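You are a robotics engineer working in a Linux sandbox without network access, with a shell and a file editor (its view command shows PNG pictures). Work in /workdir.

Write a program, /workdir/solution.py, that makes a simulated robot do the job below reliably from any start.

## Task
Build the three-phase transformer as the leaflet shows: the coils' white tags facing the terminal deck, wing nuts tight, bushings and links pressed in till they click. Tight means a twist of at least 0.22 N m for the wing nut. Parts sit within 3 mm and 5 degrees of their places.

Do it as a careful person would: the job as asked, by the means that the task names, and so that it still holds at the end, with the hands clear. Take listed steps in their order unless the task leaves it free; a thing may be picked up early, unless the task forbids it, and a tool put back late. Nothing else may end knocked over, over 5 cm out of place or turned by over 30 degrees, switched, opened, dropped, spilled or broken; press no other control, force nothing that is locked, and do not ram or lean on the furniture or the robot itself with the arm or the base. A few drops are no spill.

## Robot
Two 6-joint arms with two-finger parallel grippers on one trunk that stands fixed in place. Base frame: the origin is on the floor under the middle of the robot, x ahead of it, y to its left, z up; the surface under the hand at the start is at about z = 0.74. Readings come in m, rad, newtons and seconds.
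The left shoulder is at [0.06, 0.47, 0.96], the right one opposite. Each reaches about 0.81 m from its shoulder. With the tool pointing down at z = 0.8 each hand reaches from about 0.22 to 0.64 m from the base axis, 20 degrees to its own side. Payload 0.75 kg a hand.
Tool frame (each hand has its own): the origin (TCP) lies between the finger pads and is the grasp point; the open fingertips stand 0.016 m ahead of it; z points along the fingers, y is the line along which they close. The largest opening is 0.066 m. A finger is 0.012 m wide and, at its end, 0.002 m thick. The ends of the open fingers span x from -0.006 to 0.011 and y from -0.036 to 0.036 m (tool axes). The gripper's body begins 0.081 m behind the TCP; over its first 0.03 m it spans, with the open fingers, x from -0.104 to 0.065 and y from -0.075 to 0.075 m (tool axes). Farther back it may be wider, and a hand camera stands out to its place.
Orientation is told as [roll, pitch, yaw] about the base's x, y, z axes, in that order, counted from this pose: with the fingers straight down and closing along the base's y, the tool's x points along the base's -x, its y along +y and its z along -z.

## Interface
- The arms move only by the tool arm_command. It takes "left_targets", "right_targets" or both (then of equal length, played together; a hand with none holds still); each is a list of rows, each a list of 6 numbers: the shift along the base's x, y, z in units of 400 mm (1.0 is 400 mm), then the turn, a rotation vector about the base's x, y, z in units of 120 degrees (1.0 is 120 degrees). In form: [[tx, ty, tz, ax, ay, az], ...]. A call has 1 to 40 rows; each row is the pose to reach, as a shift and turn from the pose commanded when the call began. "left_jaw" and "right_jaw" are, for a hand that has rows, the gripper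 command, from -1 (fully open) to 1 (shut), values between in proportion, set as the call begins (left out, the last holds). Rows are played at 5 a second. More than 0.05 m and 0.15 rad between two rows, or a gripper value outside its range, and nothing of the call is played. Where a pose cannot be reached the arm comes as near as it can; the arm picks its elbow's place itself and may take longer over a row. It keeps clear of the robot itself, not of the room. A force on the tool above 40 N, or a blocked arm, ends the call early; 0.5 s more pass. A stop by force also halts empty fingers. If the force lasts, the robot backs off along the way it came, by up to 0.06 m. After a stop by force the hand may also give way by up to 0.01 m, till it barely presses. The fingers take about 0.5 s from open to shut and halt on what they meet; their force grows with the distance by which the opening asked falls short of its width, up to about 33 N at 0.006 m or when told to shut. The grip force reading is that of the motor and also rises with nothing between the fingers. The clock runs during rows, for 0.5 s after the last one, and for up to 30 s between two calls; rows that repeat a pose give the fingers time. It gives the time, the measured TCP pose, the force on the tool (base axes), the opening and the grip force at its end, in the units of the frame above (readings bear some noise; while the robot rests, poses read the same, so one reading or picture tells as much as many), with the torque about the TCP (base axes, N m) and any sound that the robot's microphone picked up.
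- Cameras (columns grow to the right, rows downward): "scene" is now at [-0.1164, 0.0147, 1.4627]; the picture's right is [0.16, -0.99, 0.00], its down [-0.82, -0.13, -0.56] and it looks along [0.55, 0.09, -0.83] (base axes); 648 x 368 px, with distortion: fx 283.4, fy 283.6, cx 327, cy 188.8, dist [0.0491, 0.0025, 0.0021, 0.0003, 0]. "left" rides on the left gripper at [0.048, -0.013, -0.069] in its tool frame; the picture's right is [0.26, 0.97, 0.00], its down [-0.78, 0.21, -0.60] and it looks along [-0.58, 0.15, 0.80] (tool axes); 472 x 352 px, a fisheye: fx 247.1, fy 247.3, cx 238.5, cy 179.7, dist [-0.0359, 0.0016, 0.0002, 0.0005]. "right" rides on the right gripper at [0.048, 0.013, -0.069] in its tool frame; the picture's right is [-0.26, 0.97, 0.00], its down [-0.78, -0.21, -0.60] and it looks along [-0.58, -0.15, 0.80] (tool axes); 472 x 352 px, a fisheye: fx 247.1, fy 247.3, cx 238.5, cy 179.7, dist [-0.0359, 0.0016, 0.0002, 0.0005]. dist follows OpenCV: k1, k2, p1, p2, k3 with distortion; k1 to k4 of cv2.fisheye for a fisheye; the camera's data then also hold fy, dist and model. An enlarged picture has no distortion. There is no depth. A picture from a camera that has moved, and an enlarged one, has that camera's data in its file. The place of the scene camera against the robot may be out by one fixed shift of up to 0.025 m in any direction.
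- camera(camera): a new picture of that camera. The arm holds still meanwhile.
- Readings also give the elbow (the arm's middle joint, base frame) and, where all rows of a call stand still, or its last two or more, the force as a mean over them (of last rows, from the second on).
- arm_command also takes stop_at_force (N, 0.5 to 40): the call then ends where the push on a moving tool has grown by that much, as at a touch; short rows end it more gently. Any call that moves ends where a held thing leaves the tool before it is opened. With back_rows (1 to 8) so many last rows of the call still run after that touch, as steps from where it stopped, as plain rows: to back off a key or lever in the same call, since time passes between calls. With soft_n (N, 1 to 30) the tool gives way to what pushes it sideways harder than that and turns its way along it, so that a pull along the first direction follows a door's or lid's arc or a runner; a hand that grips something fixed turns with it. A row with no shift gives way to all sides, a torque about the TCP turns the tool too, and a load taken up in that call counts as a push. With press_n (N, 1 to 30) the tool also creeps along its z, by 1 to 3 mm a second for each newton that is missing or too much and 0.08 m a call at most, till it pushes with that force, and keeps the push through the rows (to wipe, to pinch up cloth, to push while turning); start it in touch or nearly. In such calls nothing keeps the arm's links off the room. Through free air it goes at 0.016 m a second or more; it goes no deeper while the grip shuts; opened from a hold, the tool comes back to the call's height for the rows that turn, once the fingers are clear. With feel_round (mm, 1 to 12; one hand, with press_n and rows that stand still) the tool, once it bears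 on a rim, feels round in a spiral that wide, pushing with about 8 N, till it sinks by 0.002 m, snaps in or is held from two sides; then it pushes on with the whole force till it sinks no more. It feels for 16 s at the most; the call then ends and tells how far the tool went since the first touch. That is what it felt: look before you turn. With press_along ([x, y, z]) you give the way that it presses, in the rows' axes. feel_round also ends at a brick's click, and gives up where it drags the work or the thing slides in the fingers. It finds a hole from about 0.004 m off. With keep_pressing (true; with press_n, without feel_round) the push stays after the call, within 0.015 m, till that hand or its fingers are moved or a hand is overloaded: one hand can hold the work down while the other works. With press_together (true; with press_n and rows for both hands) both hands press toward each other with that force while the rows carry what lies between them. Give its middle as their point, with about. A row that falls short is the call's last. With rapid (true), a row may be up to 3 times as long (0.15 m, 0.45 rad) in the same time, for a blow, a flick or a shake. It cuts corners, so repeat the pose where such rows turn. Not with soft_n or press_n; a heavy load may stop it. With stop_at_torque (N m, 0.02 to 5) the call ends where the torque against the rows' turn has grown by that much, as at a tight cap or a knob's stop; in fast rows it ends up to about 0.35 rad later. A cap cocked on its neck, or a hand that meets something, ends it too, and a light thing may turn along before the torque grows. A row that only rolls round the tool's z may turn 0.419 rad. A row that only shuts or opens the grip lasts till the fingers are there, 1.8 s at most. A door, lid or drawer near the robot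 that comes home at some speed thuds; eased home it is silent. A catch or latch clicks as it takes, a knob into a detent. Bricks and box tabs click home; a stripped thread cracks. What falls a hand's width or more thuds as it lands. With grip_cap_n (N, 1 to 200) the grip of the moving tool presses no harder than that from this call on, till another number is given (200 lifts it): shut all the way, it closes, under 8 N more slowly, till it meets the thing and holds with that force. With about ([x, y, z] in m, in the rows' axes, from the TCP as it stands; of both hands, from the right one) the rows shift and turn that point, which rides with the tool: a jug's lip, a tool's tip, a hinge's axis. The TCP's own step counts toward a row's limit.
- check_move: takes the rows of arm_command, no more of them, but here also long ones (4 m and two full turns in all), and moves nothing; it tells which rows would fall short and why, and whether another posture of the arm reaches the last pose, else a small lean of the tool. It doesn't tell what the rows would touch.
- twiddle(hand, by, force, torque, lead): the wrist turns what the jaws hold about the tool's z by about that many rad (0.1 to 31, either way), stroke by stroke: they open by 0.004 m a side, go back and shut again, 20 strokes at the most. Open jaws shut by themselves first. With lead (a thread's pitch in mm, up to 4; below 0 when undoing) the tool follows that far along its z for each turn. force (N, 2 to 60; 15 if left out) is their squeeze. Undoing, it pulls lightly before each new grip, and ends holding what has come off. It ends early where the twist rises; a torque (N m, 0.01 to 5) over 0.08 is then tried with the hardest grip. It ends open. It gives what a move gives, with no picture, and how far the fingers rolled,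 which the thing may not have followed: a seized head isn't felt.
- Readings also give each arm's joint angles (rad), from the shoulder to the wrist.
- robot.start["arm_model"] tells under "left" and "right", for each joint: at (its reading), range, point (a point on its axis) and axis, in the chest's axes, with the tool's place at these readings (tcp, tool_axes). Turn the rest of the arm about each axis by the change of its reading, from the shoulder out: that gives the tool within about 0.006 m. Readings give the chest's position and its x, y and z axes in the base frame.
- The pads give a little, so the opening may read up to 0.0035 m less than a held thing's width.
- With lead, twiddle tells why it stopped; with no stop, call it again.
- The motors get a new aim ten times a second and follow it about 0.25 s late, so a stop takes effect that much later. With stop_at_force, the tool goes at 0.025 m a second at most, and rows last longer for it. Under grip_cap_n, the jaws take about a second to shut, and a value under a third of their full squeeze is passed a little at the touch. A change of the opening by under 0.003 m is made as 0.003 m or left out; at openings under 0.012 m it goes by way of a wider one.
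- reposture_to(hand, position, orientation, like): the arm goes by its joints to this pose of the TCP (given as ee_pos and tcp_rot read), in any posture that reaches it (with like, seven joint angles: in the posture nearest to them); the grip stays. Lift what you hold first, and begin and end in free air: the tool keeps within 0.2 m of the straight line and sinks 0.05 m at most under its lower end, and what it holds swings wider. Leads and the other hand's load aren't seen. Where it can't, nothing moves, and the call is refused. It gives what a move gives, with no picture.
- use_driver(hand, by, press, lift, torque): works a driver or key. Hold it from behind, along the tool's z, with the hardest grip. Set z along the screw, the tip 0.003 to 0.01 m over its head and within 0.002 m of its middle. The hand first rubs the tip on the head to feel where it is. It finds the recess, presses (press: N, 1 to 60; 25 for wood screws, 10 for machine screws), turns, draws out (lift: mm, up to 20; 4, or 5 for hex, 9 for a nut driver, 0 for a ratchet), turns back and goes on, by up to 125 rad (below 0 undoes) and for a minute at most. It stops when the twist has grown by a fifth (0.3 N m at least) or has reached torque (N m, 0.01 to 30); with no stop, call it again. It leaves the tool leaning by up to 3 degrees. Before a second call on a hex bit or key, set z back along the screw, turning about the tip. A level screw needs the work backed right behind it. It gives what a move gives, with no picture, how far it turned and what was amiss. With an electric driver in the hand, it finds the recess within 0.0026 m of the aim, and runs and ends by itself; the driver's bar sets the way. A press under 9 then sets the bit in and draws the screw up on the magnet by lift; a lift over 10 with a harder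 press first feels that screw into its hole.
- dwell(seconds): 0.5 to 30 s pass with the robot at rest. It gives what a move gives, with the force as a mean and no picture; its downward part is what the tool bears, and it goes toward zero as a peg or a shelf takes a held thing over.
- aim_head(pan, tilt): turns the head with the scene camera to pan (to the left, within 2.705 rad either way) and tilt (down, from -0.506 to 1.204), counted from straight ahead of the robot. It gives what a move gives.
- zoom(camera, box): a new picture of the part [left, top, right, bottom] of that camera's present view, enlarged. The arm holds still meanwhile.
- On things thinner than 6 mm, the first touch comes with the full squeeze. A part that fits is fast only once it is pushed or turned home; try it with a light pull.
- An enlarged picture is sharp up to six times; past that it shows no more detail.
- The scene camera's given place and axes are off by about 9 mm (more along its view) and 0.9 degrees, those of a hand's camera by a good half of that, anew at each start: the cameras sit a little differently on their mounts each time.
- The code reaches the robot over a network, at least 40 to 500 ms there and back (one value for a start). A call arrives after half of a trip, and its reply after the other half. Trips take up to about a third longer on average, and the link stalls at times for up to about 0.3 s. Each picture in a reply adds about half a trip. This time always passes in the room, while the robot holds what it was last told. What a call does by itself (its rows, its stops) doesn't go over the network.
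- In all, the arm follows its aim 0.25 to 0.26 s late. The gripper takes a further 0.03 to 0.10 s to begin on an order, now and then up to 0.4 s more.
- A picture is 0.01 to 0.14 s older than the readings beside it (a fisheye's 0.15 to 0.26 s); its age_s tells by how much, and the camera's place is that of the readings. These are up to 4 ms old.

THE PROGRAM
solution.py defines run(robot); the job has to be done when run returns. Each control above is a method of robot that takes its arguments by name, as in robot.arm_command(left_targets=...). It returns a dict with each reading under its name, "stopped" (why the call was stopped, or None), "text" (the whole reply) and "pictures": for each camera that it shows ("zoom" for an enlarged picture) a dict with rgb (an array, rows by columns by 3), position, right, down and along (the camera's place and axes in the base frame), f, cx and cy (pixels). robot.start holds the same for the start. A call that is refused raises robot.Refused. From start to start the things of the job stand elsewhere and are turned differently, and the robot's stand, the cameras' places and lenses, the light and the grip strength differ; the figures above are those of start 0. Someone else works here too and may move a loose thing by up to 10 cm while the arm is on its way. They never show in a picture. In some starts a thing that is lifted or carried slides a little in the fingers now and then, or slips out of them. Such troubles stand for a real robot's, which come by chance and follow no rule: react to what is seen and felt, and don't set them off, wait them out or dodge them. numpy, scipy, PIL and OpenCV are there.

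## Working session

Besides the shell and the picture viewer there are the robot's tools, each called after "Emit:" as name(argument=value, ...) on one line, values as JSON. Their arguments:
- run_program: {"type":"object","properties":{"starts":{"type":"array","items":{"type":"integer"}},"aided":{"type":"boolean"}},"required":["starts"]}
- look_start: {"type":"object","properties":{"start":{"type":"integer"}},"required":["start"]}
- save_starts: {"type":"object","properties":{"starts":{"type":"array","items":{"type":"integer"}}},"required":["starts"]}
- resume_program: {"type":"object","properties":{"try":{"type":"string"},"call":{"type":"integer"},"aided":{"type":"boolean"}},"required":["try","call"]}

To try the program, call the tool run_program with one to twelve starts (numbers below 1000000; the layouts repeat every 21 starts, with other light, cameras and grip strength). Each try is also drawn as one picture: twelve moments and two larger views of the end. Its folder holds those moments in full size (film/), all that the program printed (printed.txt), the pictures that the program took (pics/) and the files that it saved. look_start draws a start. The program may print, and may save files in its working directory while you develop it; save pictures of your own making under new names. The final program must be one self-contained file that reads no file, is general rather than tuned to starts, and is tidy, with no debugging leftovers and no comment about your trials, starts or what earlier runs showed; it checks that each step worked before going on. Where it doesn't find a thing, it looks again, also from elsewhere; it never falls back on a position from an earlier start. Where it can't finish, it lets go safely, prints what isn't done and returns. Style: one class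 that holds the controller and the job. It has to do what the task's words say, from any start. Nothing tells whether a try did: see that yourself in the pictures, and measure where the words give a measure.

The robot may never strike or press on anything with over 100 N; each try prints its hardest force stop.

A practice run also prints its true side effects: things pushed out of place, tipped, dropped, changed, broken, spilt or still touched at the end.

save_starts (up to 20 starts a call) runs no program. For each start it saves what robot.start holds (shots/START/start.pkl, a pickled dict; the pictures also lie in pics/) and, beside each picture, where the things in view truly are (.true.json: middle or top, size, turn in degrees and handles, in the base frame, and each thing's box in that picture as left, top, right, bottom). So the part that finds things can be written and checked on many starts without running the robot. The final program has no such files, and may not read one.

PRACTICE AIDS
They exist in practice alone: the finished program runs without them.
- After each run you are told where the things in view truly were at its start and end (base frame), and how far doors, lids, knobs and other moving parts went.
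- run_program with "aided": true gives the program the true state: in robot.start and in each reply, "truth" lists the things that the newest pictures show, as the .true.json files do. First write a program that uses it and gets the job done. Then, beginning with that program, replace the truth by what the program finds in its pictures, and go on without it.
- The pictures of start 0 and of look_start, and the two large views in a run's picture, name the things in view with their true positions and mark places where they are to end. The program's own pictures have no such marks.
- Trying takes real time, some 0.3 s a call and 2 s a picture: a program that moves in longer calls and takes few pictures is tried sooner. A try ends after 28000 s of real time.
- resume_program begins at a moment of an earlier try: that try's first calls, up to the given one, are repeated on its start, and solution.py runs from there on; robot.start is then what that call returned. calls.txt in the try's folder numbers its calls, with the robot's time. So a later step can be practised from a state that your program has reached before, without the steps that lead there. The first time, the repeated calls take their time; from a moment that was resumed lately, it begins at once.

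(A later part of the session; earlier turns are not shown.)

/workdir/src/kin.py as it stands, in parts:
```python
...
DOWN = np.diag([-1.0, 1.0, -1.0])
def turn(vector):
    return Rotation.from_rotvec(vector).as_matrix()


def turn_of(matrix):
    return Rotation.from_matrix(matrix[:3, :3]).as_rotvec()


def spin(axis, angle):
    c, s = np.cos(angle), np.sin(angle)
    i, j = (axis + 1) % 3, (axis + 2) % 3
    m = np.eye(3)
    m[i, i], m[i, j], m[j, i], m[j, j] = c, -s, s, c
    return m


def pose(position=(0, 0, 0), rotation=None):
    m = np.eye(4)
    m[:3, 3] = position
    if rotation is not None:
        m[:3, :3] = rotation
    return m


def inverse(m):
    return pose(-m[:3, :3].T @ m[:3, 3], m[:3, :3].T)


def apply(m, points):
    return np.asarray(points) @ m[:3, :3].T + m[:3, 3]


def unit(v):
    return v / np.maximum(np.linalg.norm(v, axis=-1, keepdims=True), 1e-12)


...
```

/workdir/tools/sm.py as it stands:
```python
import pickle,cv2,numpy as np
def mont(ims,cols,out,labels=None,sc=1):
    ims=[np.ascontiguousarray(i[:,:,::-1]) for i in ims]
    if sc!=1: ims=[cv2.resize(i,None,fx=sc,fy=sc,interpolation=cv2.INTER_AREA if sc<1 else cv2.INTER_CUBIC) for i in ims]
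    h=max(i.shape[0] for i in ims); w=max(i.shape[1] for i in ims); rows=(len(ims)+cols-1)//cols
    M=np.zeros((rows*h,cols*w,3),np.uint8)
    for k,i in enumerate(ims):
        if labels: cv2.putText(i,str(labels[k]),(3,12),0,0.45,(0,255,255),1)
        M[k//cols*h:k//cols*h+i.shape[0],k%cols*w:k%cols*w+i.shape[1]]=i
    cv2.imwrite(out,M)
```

View /workdir/v/a.png

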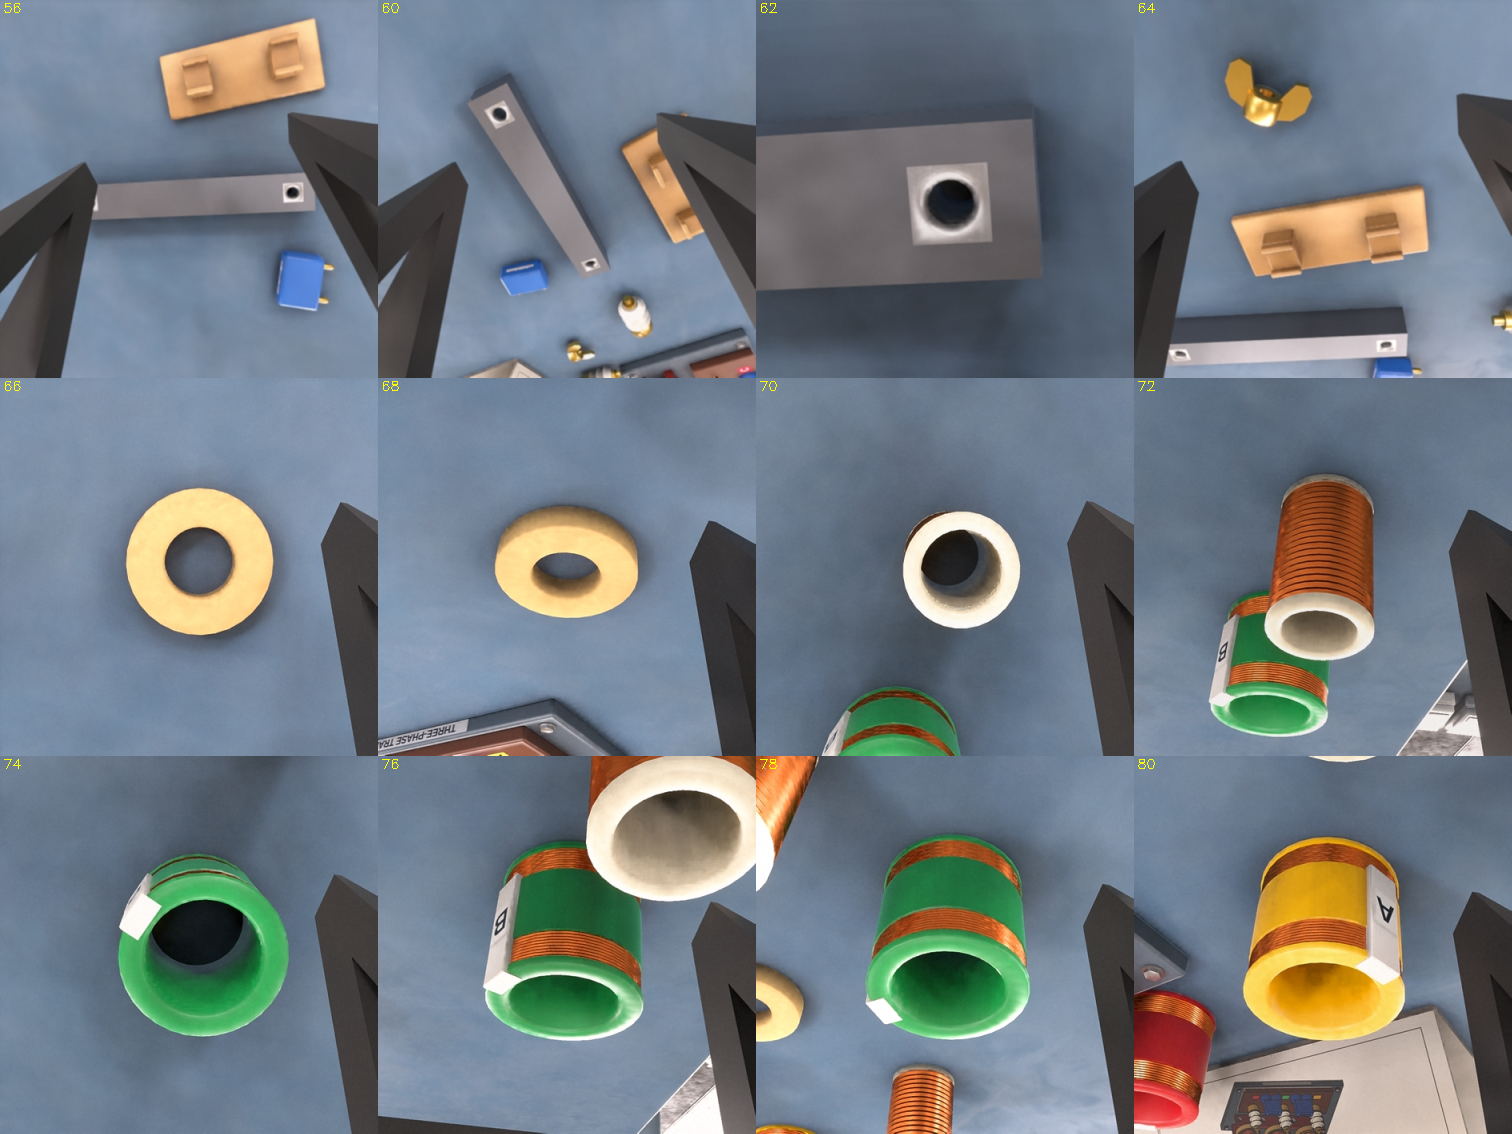

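View /workdir/v/b.png

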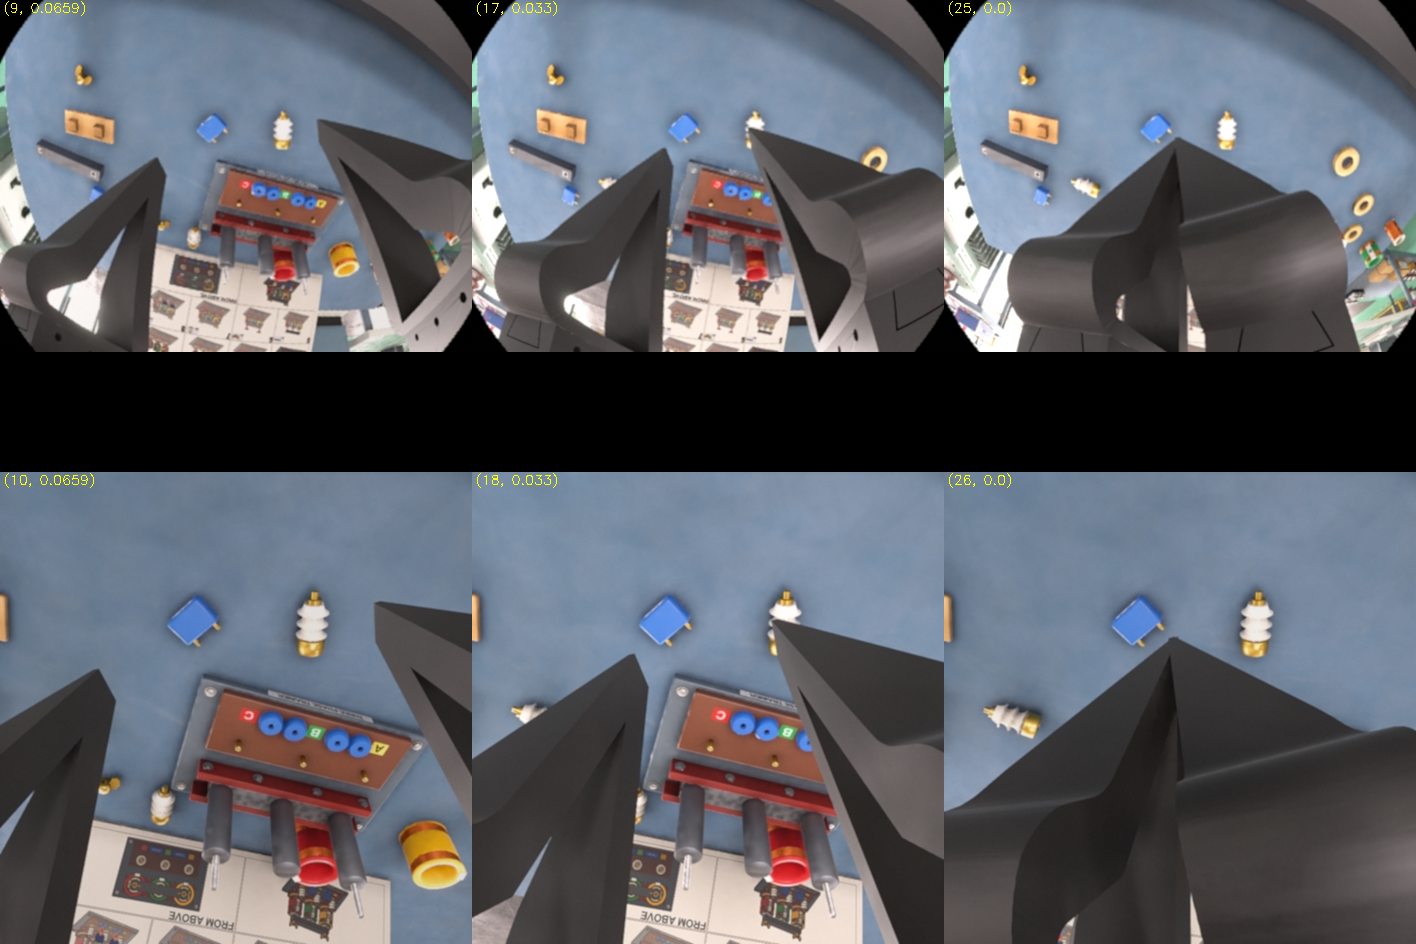

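```bash
cd /workdir
cat > src/shapes.py <<'E'
# ---------------------------------------------------------------- shapes
# A shape holds convex solids (for sight lines and clearances) and points along its edges,
# each with the two faces that meet there (for matching pictures). Sizes are given in mm.

MM = 0.001
PAINTS = ["grey", "steel", "white", "brown", "maroon", "blue", "brass", "tan", "copper", "yellow", "green", "red",
          "dark"]


def edge_rows(a, b, normals, into, paints, sharp, step):
    """Rows of point, tangent, two normals, the way into the first face, two paints and sharpness."""
    a, b = np.atleast_2d(a), np.atleast_2d(b)
    count = max(1, int(round(np.linalg.norm(b[0] - a[0]) / step)))
    rest = np.column_stack([unit(b - a), np.atleast_2d(normals[0]), np.atleast_2d(normals[1]), np.atleast_2d(into),
                            np.tile([PAINTS.index(paints[0]), PAINTS.index(paints[1]), sharp], (len(a), 1))])
    return np.vstack([np.column_stack([(a + (b - a) * (i + 0.5) / count) * MM, rest]) for i in range(count)])


def hull(corners, paint, step=3.0, sharp=False, seen=True):
    corners = np.asarray(corners, float)
    outer = ConvexHull(corners)
    rows = [np.zeros((0, 18))]
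    for i, (face, beside) in enumerate(zip(outer.simplices, outer.neighbors) if seen else ()):
        for k, j in enumerate(beside):
            first, second = outer.equations[i, :3], outer.equations[j, :3]
            if j > i and first @ second < 0.9995:
                a, b = corners[np.delete(face, k)]
                into = np.cross(first, unit(b - a))
                into *= np.sign(into @ (corners[face[k]] - a))
                rows.append(edge_rows(a, b, (first, second), into, (paint, paint), sharp and first @ second < 0.5, step))
    return SimpleNamespace(edges=np.vstack(rows), solids=[corners[outer.vertices] * MM])


def box(xs, ys, zs, paint, bevel=0.0, **options):
    low, high = np.array([xs, ys, zs], float).T
    signs = np.array(list(product((-1, 1), repeat=3)))
    corners = [(low + high) / 2 + signs * ((high - low) / 2 - bevel * (1 - axis)) for axis in np.eye(3)]
    return hull(np.unique(np.vstack(corners), axis=0), paint, **options)


def lathe(profile, at=(0, 0), step=3.0, solids=(), creases=()):
    """A turned shape. The profile lists (radius, height, paint of the face that follows), outside going up.

    Solids are (bore, [(radius, height), ...]) for each convex stretch.
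    """
    sides = 48 if max(p[0] for p in profile) > 8 else 24
    angle = np.arange(sides) * 2 * np.pi / sides
    half = np.pi / sides
    centre = np.array([*at, 0.0])

    def around(radial, axial, phase):
        return np.column_stack([radial * np.cos(angle + phase), radial * np.sin(angle + phase), np.full(sides, axial)])

    rz = np.array([p[:2] for p in profile], float)
    ways = unit(np.diff(rz, axis=0))
    rows = []
    for i, (dr, dz) in enumerate(ways):
        paint = profile[i][2]
        if abs(dz) > 0.2:
            rows.append(edge_rows(around(*rz[i], 0) + centre, around(*rz[i + 1], 0) + centre,
                                  (around(dz, -dr, half), around(dz, -dr, -half)), around(1, 0, np.pi / 2),
                                  (paint, paint), False, step))
        if i:
            (pr, pz), before = ways[i - 1], profile[i - 1][2]
            marked = before != paint or i in creases
            if marked or pr * dz - pz * dr > 0.01:
                ring, along = around(*rz[i], half) + centre, around(0.01, 0, half + np.pi / 2)
                every = max(1, int(step / (2 * half * rz[i, 0])))
                rows.append(edge_rows(ring - along, ring + along, (around(dz, -dr, half), around(pz, -pr, half)),
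                                      around(dr, dz, half), (paint, before), marked, step)[::every])
    blocks = []
    for bore, outline in solids:
        rings = np.array([around(r, z, 0)[::sides // 12] + centre for r, z in outline])
        if bore:
            inner = np.array([around(bore * 1.04, z, 0)[::sides // 12] + centre for z in (outline[0][1], outline[-1][1])])
            both = np.concatenate([rings, inner])
            blocks += [both[:, [k - 1, k]].reshape(-1, 3) * MM for k in range(12)]
        else:
            blocks.append(rings.reshape(-1, 3) * MM)
    return SimpleNamespace(edges=np.vstack(rows), solids=blocks)


def rod(radius, zs, paint, at=(0, 0), bevel=0.0, step=3.0):
    top = [(radius, zs[1] - bevel), (radius - bevel, zs[1])] if bevel else [(radius, zs[1])]
    outline = [(radius, zs[0])] + top
    return lathe([(r, z, paint) for r, z in [(0, zs[0])] + outline + [(0, zs[1])]], at, step, [(0, outline)])


def shape(*pieces):
    solids = [s for p in pieces for s in p.solids]
    planes = [np.unique(ConvexHull(s).equations.round(7), axis=0) for s in solids]
    most = max(map(len, planes))
    middles = np.array([(s.min(0) + s.max(0)) / 2 for s in solids])
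    corners = np.vstack(solids)
    return SimpleNamespace(
        edges=np.vstack([p.edges for p in pieces]), solids=solids, corners=corners, middles=middles,
        planes=np.array([np.vstack([p] + [p[:1]] * (most - len(p))) for p in planes]),
        radii=np.array([np.linalg.norm(s - m, axis=1).max() for s, m in zip(solids, middles)]),
        middle=(corners.min(0) + corners.max(0)) / 2, reach=np.linalg.norm(np.ptp(corners, axis=0)) / 2)


def hidden(eye, points, body, where, grow):
    """Which points lie behind the body, grown by that much, as seen from the eye."""
    back = inverse(where)
    eye, points = apply(back, eye), apply(back, points)
    rays = points - eye
    length = np.linalg.norm(rays, axis=1)
    to_middle = body.middles - eye
    ahead = np.clip(rays @ to_middle.T / length[:, None], 0, length[:, None])
    off = (to_middle ** 2).sum(1) - 2 * ahead * (rays @ to_middle.T) / length[:, None] + ahead ** 2
    ray, solid = np.nonzero(off < (body.radii + max(grow, 0)) ** 2)
    planes = body.planes[solid]
    height = planes[:, :, :3] @ eye + planes[:, :, 3] - grow
    rate = np.einsum("nkc,nc->nk", planes[:, :, :3], rays[ray])
    cross = -height / np.where(np.abs(rate) < 1e-12, 1e-12, rate)
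    enter = np.where(rate < -1e-12, cross, 0).max(1, initial=0)
    leave = np.where(rate >= -1e-12, cross, 1).min(1, initial=1)
    result = np.zeros(len(points), bool)
    result[ray[(enter < leave) & (enter < 1 - (0.0006 + 3 * max(grow, 0)) / length[ray])]] = True
    return result


def gap_to(points, body, where, limit=0.03):
    """The least distance from the points to the body (below zero inside it), up to limit."""
    points = apply(inverse(where), points)
    points = points[np.linalg.norm(points - body.middle, axis=1) < body.reach + limit]
    near = ((points[:, None] - body.middles) ** 2).sum(2) < (body.radii + limit) ** 2
    point, solid = np.nonzero(near)
    planes = body.planes[solid]
    return (np.einsum("nkc,nc->nk", planes[:, :, :3], points[point]) + planes[:, :, 3]).max(1).min(initial=limit)
E
cat > src/vision.py <<'E'
# ---------------------------------------------------------------- matching shapes to pictures

TABLE_COLOUR = np.array([0.72, 0.88, 1.10])
TINTS = {"grey": (0.02, 0.0, 0.12), "steel": (0.02, 0.02, 0.12), "white": (0.03, 0.06, 0.1),
         "brown": (0.36, 0.24, 0.12), "maroon": (0.68, 0.34, 0.15), "blue": (-0.3, -0.6, 0.12),
         "brass": (0.22, 0.58, 0.14), "tan": (0.18, 0.38, 0.1), "copper": (0.5, 0.55, 0.15),
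         "yellow": (0.2, 0.72, 0.14), "green": (-0.65, 0.2, 0.16), "red": (0.75, 0.35, 0.15),
         "dark": (0.04, 0.02, 0.14)}
TINT_TABLE = np.array([TINTS[p] for p in PAINTS], np.float32)


def tint(rgb):
    top = rgb.max(-1) + 0.04
    return np.stack([(rgb[..., 0] - rgb[..., 1]) / top, ((rgb[..., 0] + rgb[..., 1]) / 2 - rgb[..., 2]) / top], -1)


def likeness(tints, paint):
    """How well tints fit a paint, from 0 to 1; gloss may wash a paint out by half."""
    wanted, spread = TINT_TABLE[paint, :2], TINT_TABLE[paint, 2]
    share = np.clip((tints * wanted).sum(-1) / ((wanted ** 2).sum(-1) + 1e-6), 0.55, 1.25)
    return np.exp(-0.5 * ((tints - share[..., None] * wanted) ** 2).sum(-1) / spread ** 2)


def make_view(picture, where, gains):
    rgb = (picture["rgb"] / 255.0 * gains).astype(np.float32)
    return SimpleNamespace(rgb=rgb, where=where, f=picture["f"], centre=np.array([picture["cx"], picture["cy"]]) - 0.5,
                           size=np.array(rgb.shape[1::-1]), blurred={})


def smoothed(view, sigma):
    if sigma not in view.blurred:
        view.blurred[sigma] = cv2.GaussianBlur(view.rgb, (0, 0), sigma)
    return view.blurred[sigma]


def project(view, points):
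    local = apply(inverse(view.where), points)
    depth = np.maximum(local[..., 2:], 1e-3)
    return local[..., :2] / depth * view.f + view.centre, depth[..., 0]


def sample(image, pixels):
    return cv2.remap(image, np.ascontiguousarray(pixels, np.float32), None, cv2.INTER_LINEAR,
                     borderMode=cv2.BORDER_REPLICATE)


def outline(view, body, where, others=(), most=500):
    """The body's edge points that this view shows, with their normals in the picture, pointing off the paint."""
    rows, eye = body.edges, apply(inverse(where), view.where[:3, 3])
    sight = unit(eye - rows[:, :3])
    first, second = (sight * rows[:, 6:9]).sum(1), (sight * rows[:, 9:12]).sum(1)
    crease = (rows[:, 17] > 0) & (np.minimum(first, second) > 0.08)
    index = np.nonzero(((first > 0) != (second > 0)) | crease)[0]
    points = apply(where, rows[index, :3])
    pixels, depth = project(view, points)
    inside = (depth > 0.015) & (pixels > 3).all(1) & (pixels < view.size - 4).all(1)
    index, points = index[inside], points[inside]
    for blocker, place, grow in [(body, where, -0.0002)] + list(others):
        free = ~hidden(view.where[:3, 3], points, blocker, place, grow)
        index, points = index[free], points[free]
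    if len(index) > most:
        index = index[np.linspace(0, len(index) - 1, most).astype(int)]
    rows, crease, front = rows[index], crease[index], first[index] > 0
    pixels, _ = project(view, apply(where, rows[:, :3]))
    along = unit(project(view, apply(where, rows[:, :3] + 1e-4 * rows[:, 3:6]))[0] - pixels)
    normals = np.column_stack([along[:, 1], -along[:, 0]])
    away = np.where(crease[:, None], -rows[:, 12:15], rows[:, 6:9] + rows[:, 9:12])
    normals *= np.sign(((project(view, apply(where, rows[:, :3] + 1e-4 * away))[0] - pixels) * normals).sum(1))[:, None]
    return SimpleNamespace(index=index, points=rows[:, :3], pixels=pixels, normals=normals, crease=crease,
                           paint=np.where(front, rows[:, 15], rows[:, 16]).astype(int))


def edge_strength(inner, outer, paint, crease):
    contrast = np.linalg.norm(inner - outer, axis=-1) / (inner.max(-1) + outer.max(-1) + 0.15)
    own = likeness(tint(inner), paint)
    other = np.where(crease, 1, 1 - 0.6 * likeness(tint(outer), paint))
    return contrast / (contrast + 0.12) * (0.1 + 0.9 * own) * other


def find_edges(view, seen, reach):
    """For each outline point: how far along its normal the best edge lies, and how clear that is."""
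    steps = np.arange(-reach - 3, reach + 4)
    along = np.column_stack([-seen.normals[:, 1], seen.normals[:, 0]])
    line = seen.pixels[:, None] + steps[:, None] * seen.normals[:, None]
    colours = sum(sample(smoothed(view, 0.7), line + k * along[:, None]) for k in (-1.0, 0.0, 1.0)) / 3
    slope = np.linalg.norm(colours[:, 2:] - colours[:, :-2], axis=2)[:, 1:-1]
    before, here, after = slope[:, :-2], slope[:, 1:-1], slope[:, 2:]
    strength = edge_strength(colours[:, 1:-5], colours[:, 5:-1], seen.paint[:, None], seen.crease[:, None])
    strength = strength * ((here >= before) & (here > after))
    shift = steps[3:-3] + 0.5 * (before - after) / np.minimum(before - 2 * here + after, -1e-6)
    best = np.argmax(strength * np.exp(-0.5 * (steps[3:-3] / (0.6 * reach)) ** 2), axis=1)
    row = np.arange(len(best))
    return np.where(strength[row, best] > 0, shift[row, best], reach), strength[row, best]


def nudged(where, step, pivot):
    """The pose shifted by step[:3] and turned by step[3:] about the pivot."""
    rotation = turn(step[3:])
    return pose(pivot + step[:3] + rotation @ (where[:3, 3] - pivot), rotation @ where[:3, :3])


def offset(where, origin, pivot):
    """The step that nudges origin to where."""
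    return np.r_[apply(where @ inverse(origin), pivot) - pivot, turn_of(where[:3, :3] @ origin[:3, :3].T)]


def belief(shift, angle, axes=np.eye(3)):
    """Information matrix of a pose known to so many mm and degrees along and about these axes."""
    weights = np.r_[np.broadcast_to(np.multiply(shift, MM), 3), np.broadcast_to(np.radians(angle), 3)] ** -2.0
    both = np.kron(np.eye(2), axes)
    return both @ np.diag(weights) @ both.T


def refine(views, body, start, expected, prior, others=(), reaches=(8, 6, 4, 3, 3)):
    """Fit the body's pose to the edges in the views; prior tells how firmly the expected pose is held."""
    where, pivot = start, apply(expected, body.middle)
    result = SimpleNamespace(where=start, score=0.0, count=0, support=0.0, information=prior)
    for reach in reaches:
        slopes, misses, strengths = [], [], []
        for view in views:
            seen = outline(view, body, where, others)
            if len(seen.index) == 0:
                continue
            miss, strength = find_edges(view, seen, reach)
            points = apply(where, seen.points)
            depth = project(view, points)[1]
            across = np.column_stack([seen.normals * view.f, -(seen.normals * (seen.pixels - view.centre)).sum(1)])
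            push = across @ view.where[:3, :3].T / depth[:, None]
            slopes.append(np.column_stack([push, np.cross(points - pivot, push)]))
            misses.append(miss)
            strengths.append(strength)
        if sum(map(len, misses)) < 8:
            return result
        slope, miss, strength = np.vstack(slopes), np.concatenate(misses), np.concatenate(strengths)
        strayed, step = offset(where, expected, pivot), np.zeros(6)
        for scale in (0.7 * reach, 0.4 * reach, 0.25 * reach):
            weight = np.minimum(strength / 0.4, 1) ** 2 / (1 + ((miss - slope @ step) / scale) ** 2) ** 2 * 0.5
            information = slope.T @ (slope * weight[:, None]) + prior
            step = np.linalg.solve(information, slope.T @ (weight * miss) - prior @ strayed)
        where = nudged(where, step, pivot)
        agree = np.minimum(strength / 0.4, 1) * np.exp(-0.5 * ((miss - slope @ step) / 1.2) ** 2)
        result = SimpleNamespace(where=where, score=agree.mean(), count=len(agree), support=agree.sum(),
                                 information=information)
    return result


def slide(view, body, where, radius, others=(), cells=7):
    """Shift the body across the line of sight, by up to radius, to where its outline fits best."""
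    seen = outline(view, body, where, others, most=150)
    if len(seen.index) < 8:
        return where, 0.0
    depth = np.median(project(view, apply(where, seen.points))[1])
    cell = max(1.0, round(radius * view.f / depth / cells))
    grid = np.array(list(product(np.arange(-cells, cells + 1) * cell, repeat=2)))
    image = smoothed(view, min(0.5 * cell + 0.3, 3.3))
    spots, side = seen.pixels[:, None] + grid, (0.6 * cell + 1) * seen.normals[:, None]
    strength = edge_strength(sample(image, spots - side), sample(image, spots + side), seen.paint[:, None],
                             seen.crease[:, None]).mean(0)
    best = np.argmax(strength * (1 - 0.05 * (grid ** 2).sum(1) / (cells * cell) ** 2))
    return pose(view.where[:3, :2] @ grid[best] * depth / view.f) @ where, strength[best]
E
cat > src/head.py <<'E'
from itertools import product
from types import SimpleNamespace

import cv2
import numpy as np
from scipy.spatial import ConvexHull
from scipy.spatial.transform import Rotation

E
sed -i '1,3d' src/kin.py
cat > tools/lib.py <<'E'
import os,json,pickle,sys,time
_W='/workdir/'
for _f in os.environ.get('PIECES','head kin shapes vision models').split():
    if os.path.exists(_W+f'src/{_f}.py'): exec(compile(open(_W+f'src/{_f}.py').read(),_f,'exec'))
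from sm import mont
np.set_printoptions(suppress=True,linewidth=170,precision=3)
def campose(p):
    u,_,v=np.linalg.svd(np.array([p['right'],p['down'],p['along']]).T); return pose(p['position'],u@v)
def toolpose(st,h): return pose(st[h+'_ee_pos'],Rotation.from_euler('xyz',st[h+'_tcp_rot']).as_matrix()@DOWN)
def loadpic(f):
    p=json.load(open(f+'.json')); p['rgb']=cv2.imread(f+'.png')[:,:,::-1].copy(); return p
def autogain(rgb):
    a=rgb.reshape(-1,3).astype(float)+1; m=(a[:,2]>a[:,0]*1.1)&(a[:,2]<a[:,0]*2.1)&(a[:,1]>a[:,0]*1.02)&(a[:,1]<a[:,2])
    c=np.median(a[m]/a[m].mean(1,keepdims=True),0); g=TABLE_COLOUR/c; return g/g.mean()
def overlay(view,items,sc=2,crop=None):
    im=cv2.resize((np.clip(view.rgb,0,1)*255).astype(np.uint8),None,fx=sc,fy=sc,interpolation=cv2.INTER_CUBIC)
    allp=[]
    for it in items:
        body,where=it[:2]; s=outline(view,body,where,it[2] if len(it)>2 else (),most=3000)
        if not len(s.index): continue
        miss,st=find_edges(view,s,3); allp.append(s.pixels)
        for u,m,k in zip(s.pixels,miss,st):
            c=(0,255,0) if abs(m)<1 and k>0.2 else (255,0,255)
            cv2.circle(im,tuple(int(x) for x in np.round(((u+0.5)*sc-0.5)*16)),12,c,-1,cv2.LINE_AA,4)
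    if crop and allp:
        c=((np.vstack(allp).min(0)+np.vstack(allp).max(0))/2*sc).astype(int); c=np.clip(c,crop//2,np.array(im.shape[1::-1])-crop//2)
        im=im[c[1]-crop//2:c[1]+crop//2,c[0]-crop//2:c[0]+crop//2]
    return im
E
python3 - <<'E'
import sys; sys.path[:0]=['tools']
from lib import *
S=pickle.load(open('runs/005_start0/shots.pkl','rb'))
def cr(i,x,y,h): return cv2.resize(S[i]['pic']['rgb'][y-h:y+h,x-h:x+h],(500,500),interpolation=cv2.INTER_CUBIC)
mont([cr(28,265,240,125),cr(32,205,238,130),cr(34,228,245,110),cr(40,220,230,110),cr(76,235,230,130),cr(72,232,240,125)],3,'v/a.png')
for i in (28,34,42,66,70,74): print(i,S[i]['pic']['f'],S[i]['pic']['cx'],S[i]['pic']['cy'],autogain(S[i]['pic']['rgb']))
E
```

```text
28 722.7 235.0 240.9 [0.943 0.994 1.062]
34 927.2 232.3 246.1 [0.939 0.994 1.067]
42 848.6 243.4 246.3 [0.924 0.996 1.08 ]
66 667.9 243.2 248.6 [0.938 0.994 1.068]
70 668.4 230.7 247.0 [0.935 0.994 1.071]
74 669.9 235.3 241.6 [0.949 0.989 1.062]
```

View /workdir/v/a.png

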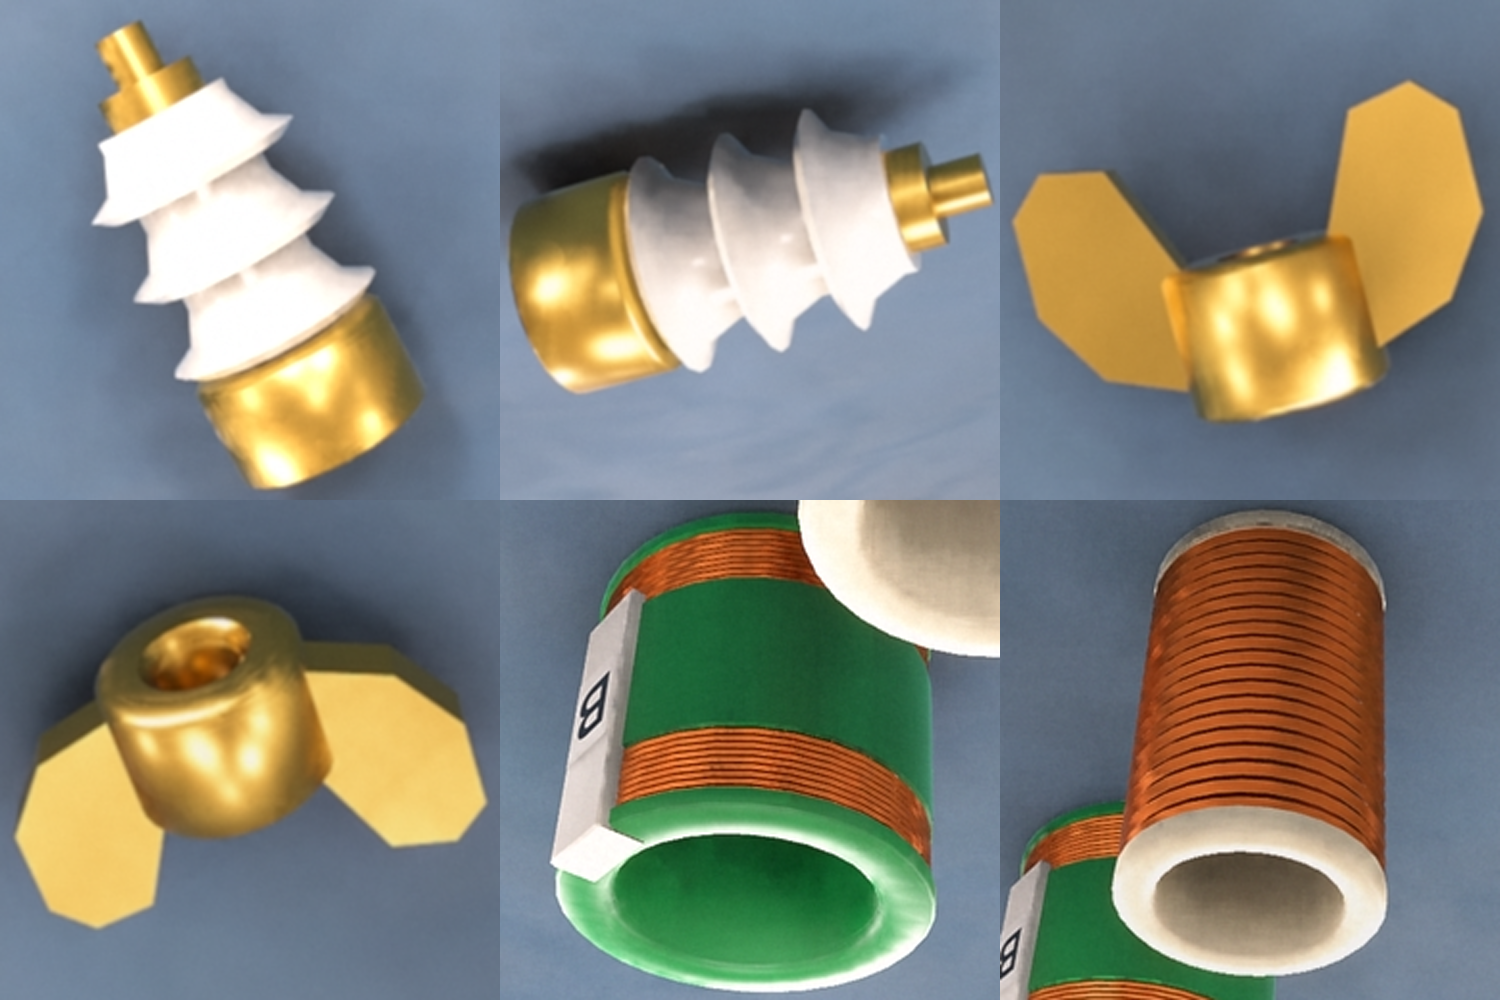

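```bash
cd /workdir; cat > tools/pm.py <<'E'
from lib import *
from scipy.optimize import least_squares
def m_base(p):
    g=SimpleNamespace(**p); P=68
    parts=[box((g.px0,g.px1),(-g.py,g.py),(0,g.pz),'grey',step=5),box((g.dx0,g.dx1),(-g.dy,g.dy),(g.pz,g.dz),'brown',step=4),
           box((-g.r0,g.r0),(-g.ky,g.ky),(g.pz,g.kz),'grey',seen=False)]
    for s in(-1,1):
        parts.append(box(sorted((s*g.r0,s*g.r1)),(-g.ry,g.ry),(g.rz0,g.rz),'maroon',step=4))
        parts.append(rod(g.sr,(g.lz,g.sz),'steel',(0,s*P),bevel=0.8,step=2))
        for y in(g.ya,g.yb): parts.append(rod(g.cr,(g.dz,g.cz),'blue',(g.cx,s*y),bevel=g.cb,step=2))
    for k,c in((1,'yellow'),(0,'green'),(-1,'red')):
        parts.append(rod(g.lr,(g.kz,g.lz),'grey',(0,k*P),bevel=g.lb))
        parts.append(rod(g.nr,(g.dz,g.nz),'brass',(g.nx,k*P),bevel=1.2,step=1.5))
        parts.append(box((g.tx-g.th,g.tx+g.th),(k*P-g.tw,k*P+g.tw),(g.dz,g.dz+0.3),c,step=2))
    return shape(*parts)
BASE0=dict(px0=-116,px1=34,py=119,pz=9,dx0=-113,dx1=-44,dy=97,dz=20,r0=12,r1=19,ky=85,kz=30,ry=98,rz0=9,rz=33,sr=3,lz=108,sz=142,ya=22,yb=46,cr=11,cz=28.5,cx=-97.4,cb=1,lr=12,lb=1.5,nr=2.5,nz=32,nx=-63,tx=-97.2,th=8,tw=8)
def m_ring(p):
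    g=SimpleNamespace(**p); b=g.b;c=g.c
    o=[(g.R-b,0),(g.R,b),(g.R,g.h-b),(g.R-b,g.h)]
    return shape(lathe([(r,z,'tan') for r,z in [(g.r,c),(g.r+c,0)]+o+[(g.r+c,g.h),(g.r,g.h-c),(g.r,c),(g.r+c,0)]],solids=[(g.r,o)],step=2))
def m_inner(p):
    g=SimpleNamespace(**p); b=g.b;c=g.c
    return shape(lathe([(g.r,c,'white'),(g.r+c,0,'white'),(g.R-b,0,'white'),(g.R,b,'white'),(g.R,g.e,'copper'),(g.R,g.h-g.e,'white'),(g.R,g.h-b,'white'),(g.R-b,g.h,'white'),(g.r+c,g.h,'white'),(g.r,g.h-c,'white'),(g.r,c,'white'),(g.r+c,0,'white')],solids=[(g.r,[(g.R-b,0),(g.R,b),(g.R,g.h-b),(g.R-b,g.h)])],step=2))
def m_outer(p,k='green'):
    g=SimpleNamespace(**p); b=g.b;c=g.c
    return shape(lathe([(g.r,c,k),(g.r+c,0,k),(g.R-b,0,k),(g.R,b,k),(g.R,g.e,'copper'),(g.R,g.e2,k),(g.R,g.h-g.e2,'copper'),(g.R,g.h-g.e,k),(g.R,g.h-b,k),(g.R-b,g.h,k),(g.r+c,g.h,k),(g.r,g.h-c,k),(g.r,c,k),(g.r+c,0,k)],solids=[(g.r,[(g.R-b,0),(g.R,b),(g.R,g.h-b),(g.R-b,g.h)])]),
        box((g.t0,g.t1),(-g.tw,g.tw),(g.tz0,g.tz1),'white',step=1.2))
def m_yoke(p):
    g=SimpleNamespace(**p)
    return shape(box((-g.l,g.l),(-g.w,g.w),(0,g.h),'grey',sharp=True),*[box((s*g.a-g.q,s*g.a+g.q),(-g.q,g.q),(g.h-0.1,g.h+0.1),'white',step=2) for s in(-1,1)])
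def m_nut(p):
    g=SimpleNamespace(**p); pts=[(p[f'x{i}'],p[f'z{i}']) for i in range(8)]
    o=[(g.R-g.b,0),(g.R,g.b),(g.R2,g.h-g.b),(g.R2-g.b,g.h)]
    return shape(lathe([(r,z,'brass') for r,z in [(0,0)]+o+[(0,g.h)]],solids=[(0,o)],step=1.2),*[hull([(s*x,y,z) for x,z in pts for y in(-g.t,g.t)],'brass',step=1.2) for s in(-1,1)])
def m_bush(p):
    g=SimpleNamespace(**p); pr=[(0,0,'brass'),(g.R-g.b,0,'brass'),(g.R,g.b,'brass'),(g.R,g.h-g.b,'brass'),(g.R-g.b,g.h,'white'),(g.c,g.h+0.1,'white')]; so=[(0,[(g.R-g.b,0),(g.R,g.b),(g.R,g.h-g.b),(g.R-g.b,g.h)]),(0,[(g.c,g.h),(g.c,g.top)])]
    for k in range(3):
        z=g.z0+k*g.dz; o=[(g.c,z-g.u),(g.S,z-0.3),(g.S,z+0.3),(g.c,z+g.v)]; pr+=[(r,h,'white') for r,h in o]; so.append((0,o))
    pr+=[(g.c,g.top,'white'),(g.n,g.top,'brass'),(g.n,g.nz,'brass'),(g.s,g.nz,'brass'),(g.s,g.L,'brass'),(0,g.L,'brass')]
    so+=[(0,[(g.n,g.top),(g.n,g.nz)]),(0,[(g.s,g.nz),(g.s,g.L)])]
    return shape(lathe(pr,solids=so,step=1.5))
def m_link(p):
    g=SimpleNamespace(**p)
    return shape(box((-g.l,g.l),(-g.w,g.w),(0,g.h),'blue',bevel=g.b,step=2),*[lathe([(r,z,'brass') for r,z in[(0,-g.pl),(g.pr*0.6,-g.pl+0.3),(g.pr,-g.pl+g.pr),(g.pr,0)]],(s*g.a,0),1.2,[(0,[(g.pr*0.6,-g.pl+0.3),(g.pr,-g.pl+g.pr),(g.pr,0)])]) for s in(-1,1)])
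def fitdims(make,p,fixed,obs,rounds=(6,4,3,2,2),sig=2.0):
    # obs: list of dict(view, where, prior, others)
    p=dict(p); names=[k for k in p if k not in fixed]; p0=dict(p)
    for reach in rounds:
        body=make(p); D=[]
        for k in names:
            for e in(1e-3,-1e-3,1e-5):
                b2=make({**p,k:p[k]+e})
                if b2.edges.shape==body.edges.shape and np.abs(b2.edges[:,:3]-body.edges[:,:3]).max()<2e-5: D.append((b2.edges[:,:3]-body.edges[:,:3])/e); break
            else:
                from scipy.spatial import cKDTree
                b2=make({**p,k:p[k]+1e-3}); j=cKDTree(b2.edges[:,:3]).query(body.edges[:,:3])[1]; d=(b2.edges[j,:3]-body.edges[:,:3]); d[np.linalg.norm(d,axis=1)>1e-5]=0; D.append(d/1e-3)
        D=np.array(D); n=len(names); rows=[];ms=[];sts=[]
        for i,o in enumerate(obs):
            v=o['view']; r=refine([v],body,o['where'],o['where'],o['prior'],o.get('others',()),(reach,)); o['where']=w=r.where; o['score']=r.score
            s=outline(v,body,w,o.get('others',()),most=2000); miss,st=find_edges(v,s,reach); P=apply(w,s.points); d=project(v,P)[1]
            push=np.column_stack([s.normals*v.f,-(s.normals*(s.pixels-v.centre)).sum(1)])@v.where[:3,:3].T/d[:,None]
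            J=np.zeros((len(P),n+6*len(obs))); J[:,:n]=np.einsum('knc,nc->nk',D[:,s.index]@w[:3,:3].T,push); J[:,n+6*i:n+6*i+6]=np.column_stack([push,np.cross(P-apply(w,body.middle),push)])
            rows.append(J);ms.append(miss);sts.append(st)
        J=np.vstack(rows);m=np.concatenate(ms);st=np.concatenate(sts); H0=np.zeros((J.shape[1],)*2); H0[:n,:n]=np.eye(n)/sig**2
        for i,o in enumerate(obs): H0[n+6*i:n+6*i+6,n+6*i:n+6*i+6]=o['prior']
        x=np.zeros(J.shape[1])
        for sc in(0.7*reach,0.5*reach,0.35*reach):
            wt=np.minimum(st/0.4,1)**2/(1+((m-J@x)/sc)**2)**2; H=J.T@(J*wt[:,None])+H0; x=np.linalg.solve(H,J.T@(wt*m))
        for k,d in zip(names,x): p[k]+=d
        for i,o in enumerate(obs): o['where']=nudged(o['where'],x[n+6*i:n+6*i+6],apply(o['where'],body.middle))
    sd=np.sqrt(np.diag(np.linalg.inv(H)))[:n]
    print(' '.join(f'{k}={p[k]:.2f}'+(f'(?{s:.1f})' if s>0.25 else '') for k,s in zip(names,sd)),'| scores',np.round([o['score'] for o in obs],2))
    return p
E
cat > tools/fit1.py <<'E'
from pm import *
S=pickle.load(open('runs/005_start0/shots.pkl','rb')); G=np.array([0.94,0.994,1.066])
def obsfor(ix,body,where,prior=belief(10,6)):
    out=[]
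    for i in ix:
        v=make_view(S[i]['pic'],campose(S[i]['pic']),G); best=None
        for w0 in where:
            w,_=slide(v,body,w0,0.025); w,_=slide(v,body,w,0.005); r=refine([v],body,w,w,prior,(),(14,10,8,6,4,3))
            if best is None or r.score>best.score: best=r
        out.append(dict(view=v,where=best.where,prior=prior))
    return out
def lie(c,yaw,zc): return [pose(c,spin(2,np.radians(yaw)+a)@spin(0,np.pi/2))@pose((0,0,-zc)) for a in np.arange(4)*np.pi/2]
def up(c,yaws=(0,)): return [pose((*c,0.74),spin(2,np.radians(y))) for y in yaws]
ims=[]; res={}
def do(name,make,p,fixed,groups):
    b=make(p); obs=sum([obsfor(ix,b,w) for ix,w in groups],[]); print(name,end=' '); p=fitdims(make,p,fixed,obs,(8,6,5,4,3,3,2)); res[name]=p
    for o in obs[:2]: ims.append(overlay(o['view'],[(make(p),o['where'])],1.5,400))
nutp=dict(R=7.5,R2=7,b=0.8,h=12,t=2.5)
for i,(x,z) in enumerate([(5,2),(11.5,4),(16,9),(18,15),(17.2,20),(14,22),(10.2,20),(5,10)]): nutp[f'x{i}']=x; nutp[f'z{i}']=z
do('nut',m_nut,nutp,['x3','x0','x7'],[([34,36,38,40],lie((.362,-.442,.748),-126,.011)),([48,50],lie((.623,-.274,.748),-82,.011))])
do('bush',m_bush,dict(R=10.7,b=0.7,h=11.5,c=7.6,top=41.5,z0=16,dz=9,u=2,v=4,S=12.7,n=5.5,nz=46,s=2.5,L=53),['L'],[([28,30,32],lie((.37,-.125,.753),18,.0265))])
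do('link',m_link,dict(l=18,w=7,h=25,b=1,pl=9,pr=2,a=12),['l'],[([42,44,46],lie((.598,-.411,.747),-17,.008))])
do('ring',m_ring,dict(R=27,r=12.7,h=11,b=0.6,c=0.6),['R'],[([66,68],up((.351,.111)))])
do('inner',m_inner,dict(R=18,r=12.7,h=64,b=0.6,c=0.6,e=3),['h'],[([70,72],up((.452,.415)))])
do('outer',m_outer,dict(R=27,r=18.5,h=56,b=0.6,c=0.6,e=3,e2=13,t0=21,t1=29,tw=5,tz0=12,tz1=56.3),['h'],[([74,76,78],up((.544,.402),range(-27,333,90)))])
mont(ims,4,'v/a.png',sc=0.95); pickle.dump(res,open('tools/dims.pkl','wb'))
E
time PYTHONPATH=tools python3 tools/fit1.py
```

```text
Traceback (most recent call last):
  File "/workdir/tools/fit1.py", line 1, in <module>
    from pm import *
  File "/workdir/tools/pm.py", line 1, in <module>
    from lib import *
  File "/workdir/tools/lib.py", line 4, in <module>
    if os.path.exists(_W+f'src/{_f}.py'): exec(compile(open(_W+f'src/{_f}.py').read(),_f,'exec'))
                                          ~~~~^^^^^^^^^^^^^^^^^^^^^^^^^^^^^^^^^^^^^^^^^^^^^^^^^^^
  File "head", line 4, in <module>
    if os.path.exists(_W+f'src/{_f}.py'): exec(compile(open(_W+f'src/{_f}.py').read(),_f,'exec'))
    ^^^^^^
ModuleNotFoundError: No module named 'cv2'

real	0m0.051s
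user	0m0.040s
sys	0m0.008s
```

View /workdir/v/a.png

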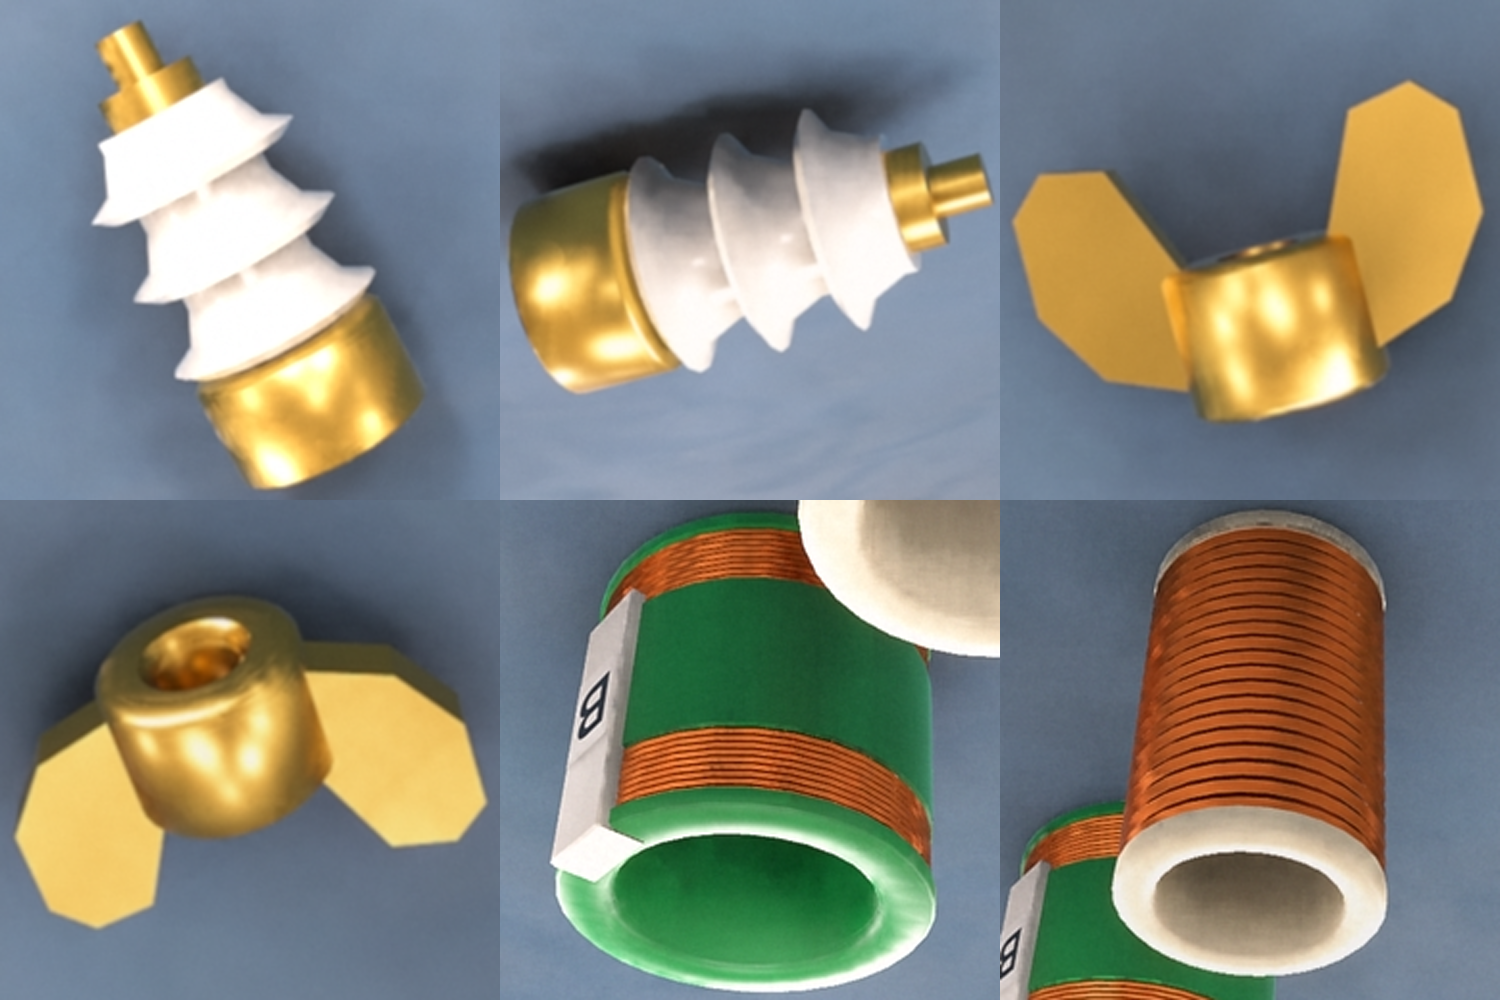

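```bash
cd /workdir; time python3 tools/fit1.py
```

```text
nut R=8.01 R2=7.91 b=0.84 h=12.21 t=2.04 z0=1.62 x1=13.96 z1=5.01 x2=17.83 z2=10.76(?0.3) z3=11.30(?0.9) x4=17.98 z4=19.00 x5=15.01 z5=21.93 x6=9.95 z6=21.00 z7=9.85 | scores [0.67 0.78 0.75 0.77 0.67 0.72]
bush R=11.67 b=1.05 h=13.95 c=8.05 top=42.80 z0=15.69 dz=9.92 u=2.92 v=3.01 S=12.78 n=5.87 nz=46.87 s=2.88 | scores [0.67 0.69 0.62]
link w=7.45 h=26.88 b=1.42 pl=8.43 pr=1.78 a=12.14 | scores [0.54 0.62 0.69]
ring r=13.10 h=10.61(?1.3) b=0.65(?0.6) c=0.94(?0.8) | scores [0.95 0.92]
inner R=19.49 r=13.34 b=1.02(?0.4) c=2.61(?0.6) e=5.17(?0.4) | scores [0.59 0.91]
outer R=29.22(?0.5) r=20.45(?0.3) b=0.19(?0.5) c=2.06(?0.5) e=3.95(?0.4) e2=13.77(?0.3) t0=22.55(?0.3) t1=30.22(?0.5) tw=7.23 tz0=11.81(?0.5) tz1=56.50(?0.4) | scores [0.77 0.63 0.66]
real	0m5.941s
user	0m6.501s
sys	0m0.248s
```

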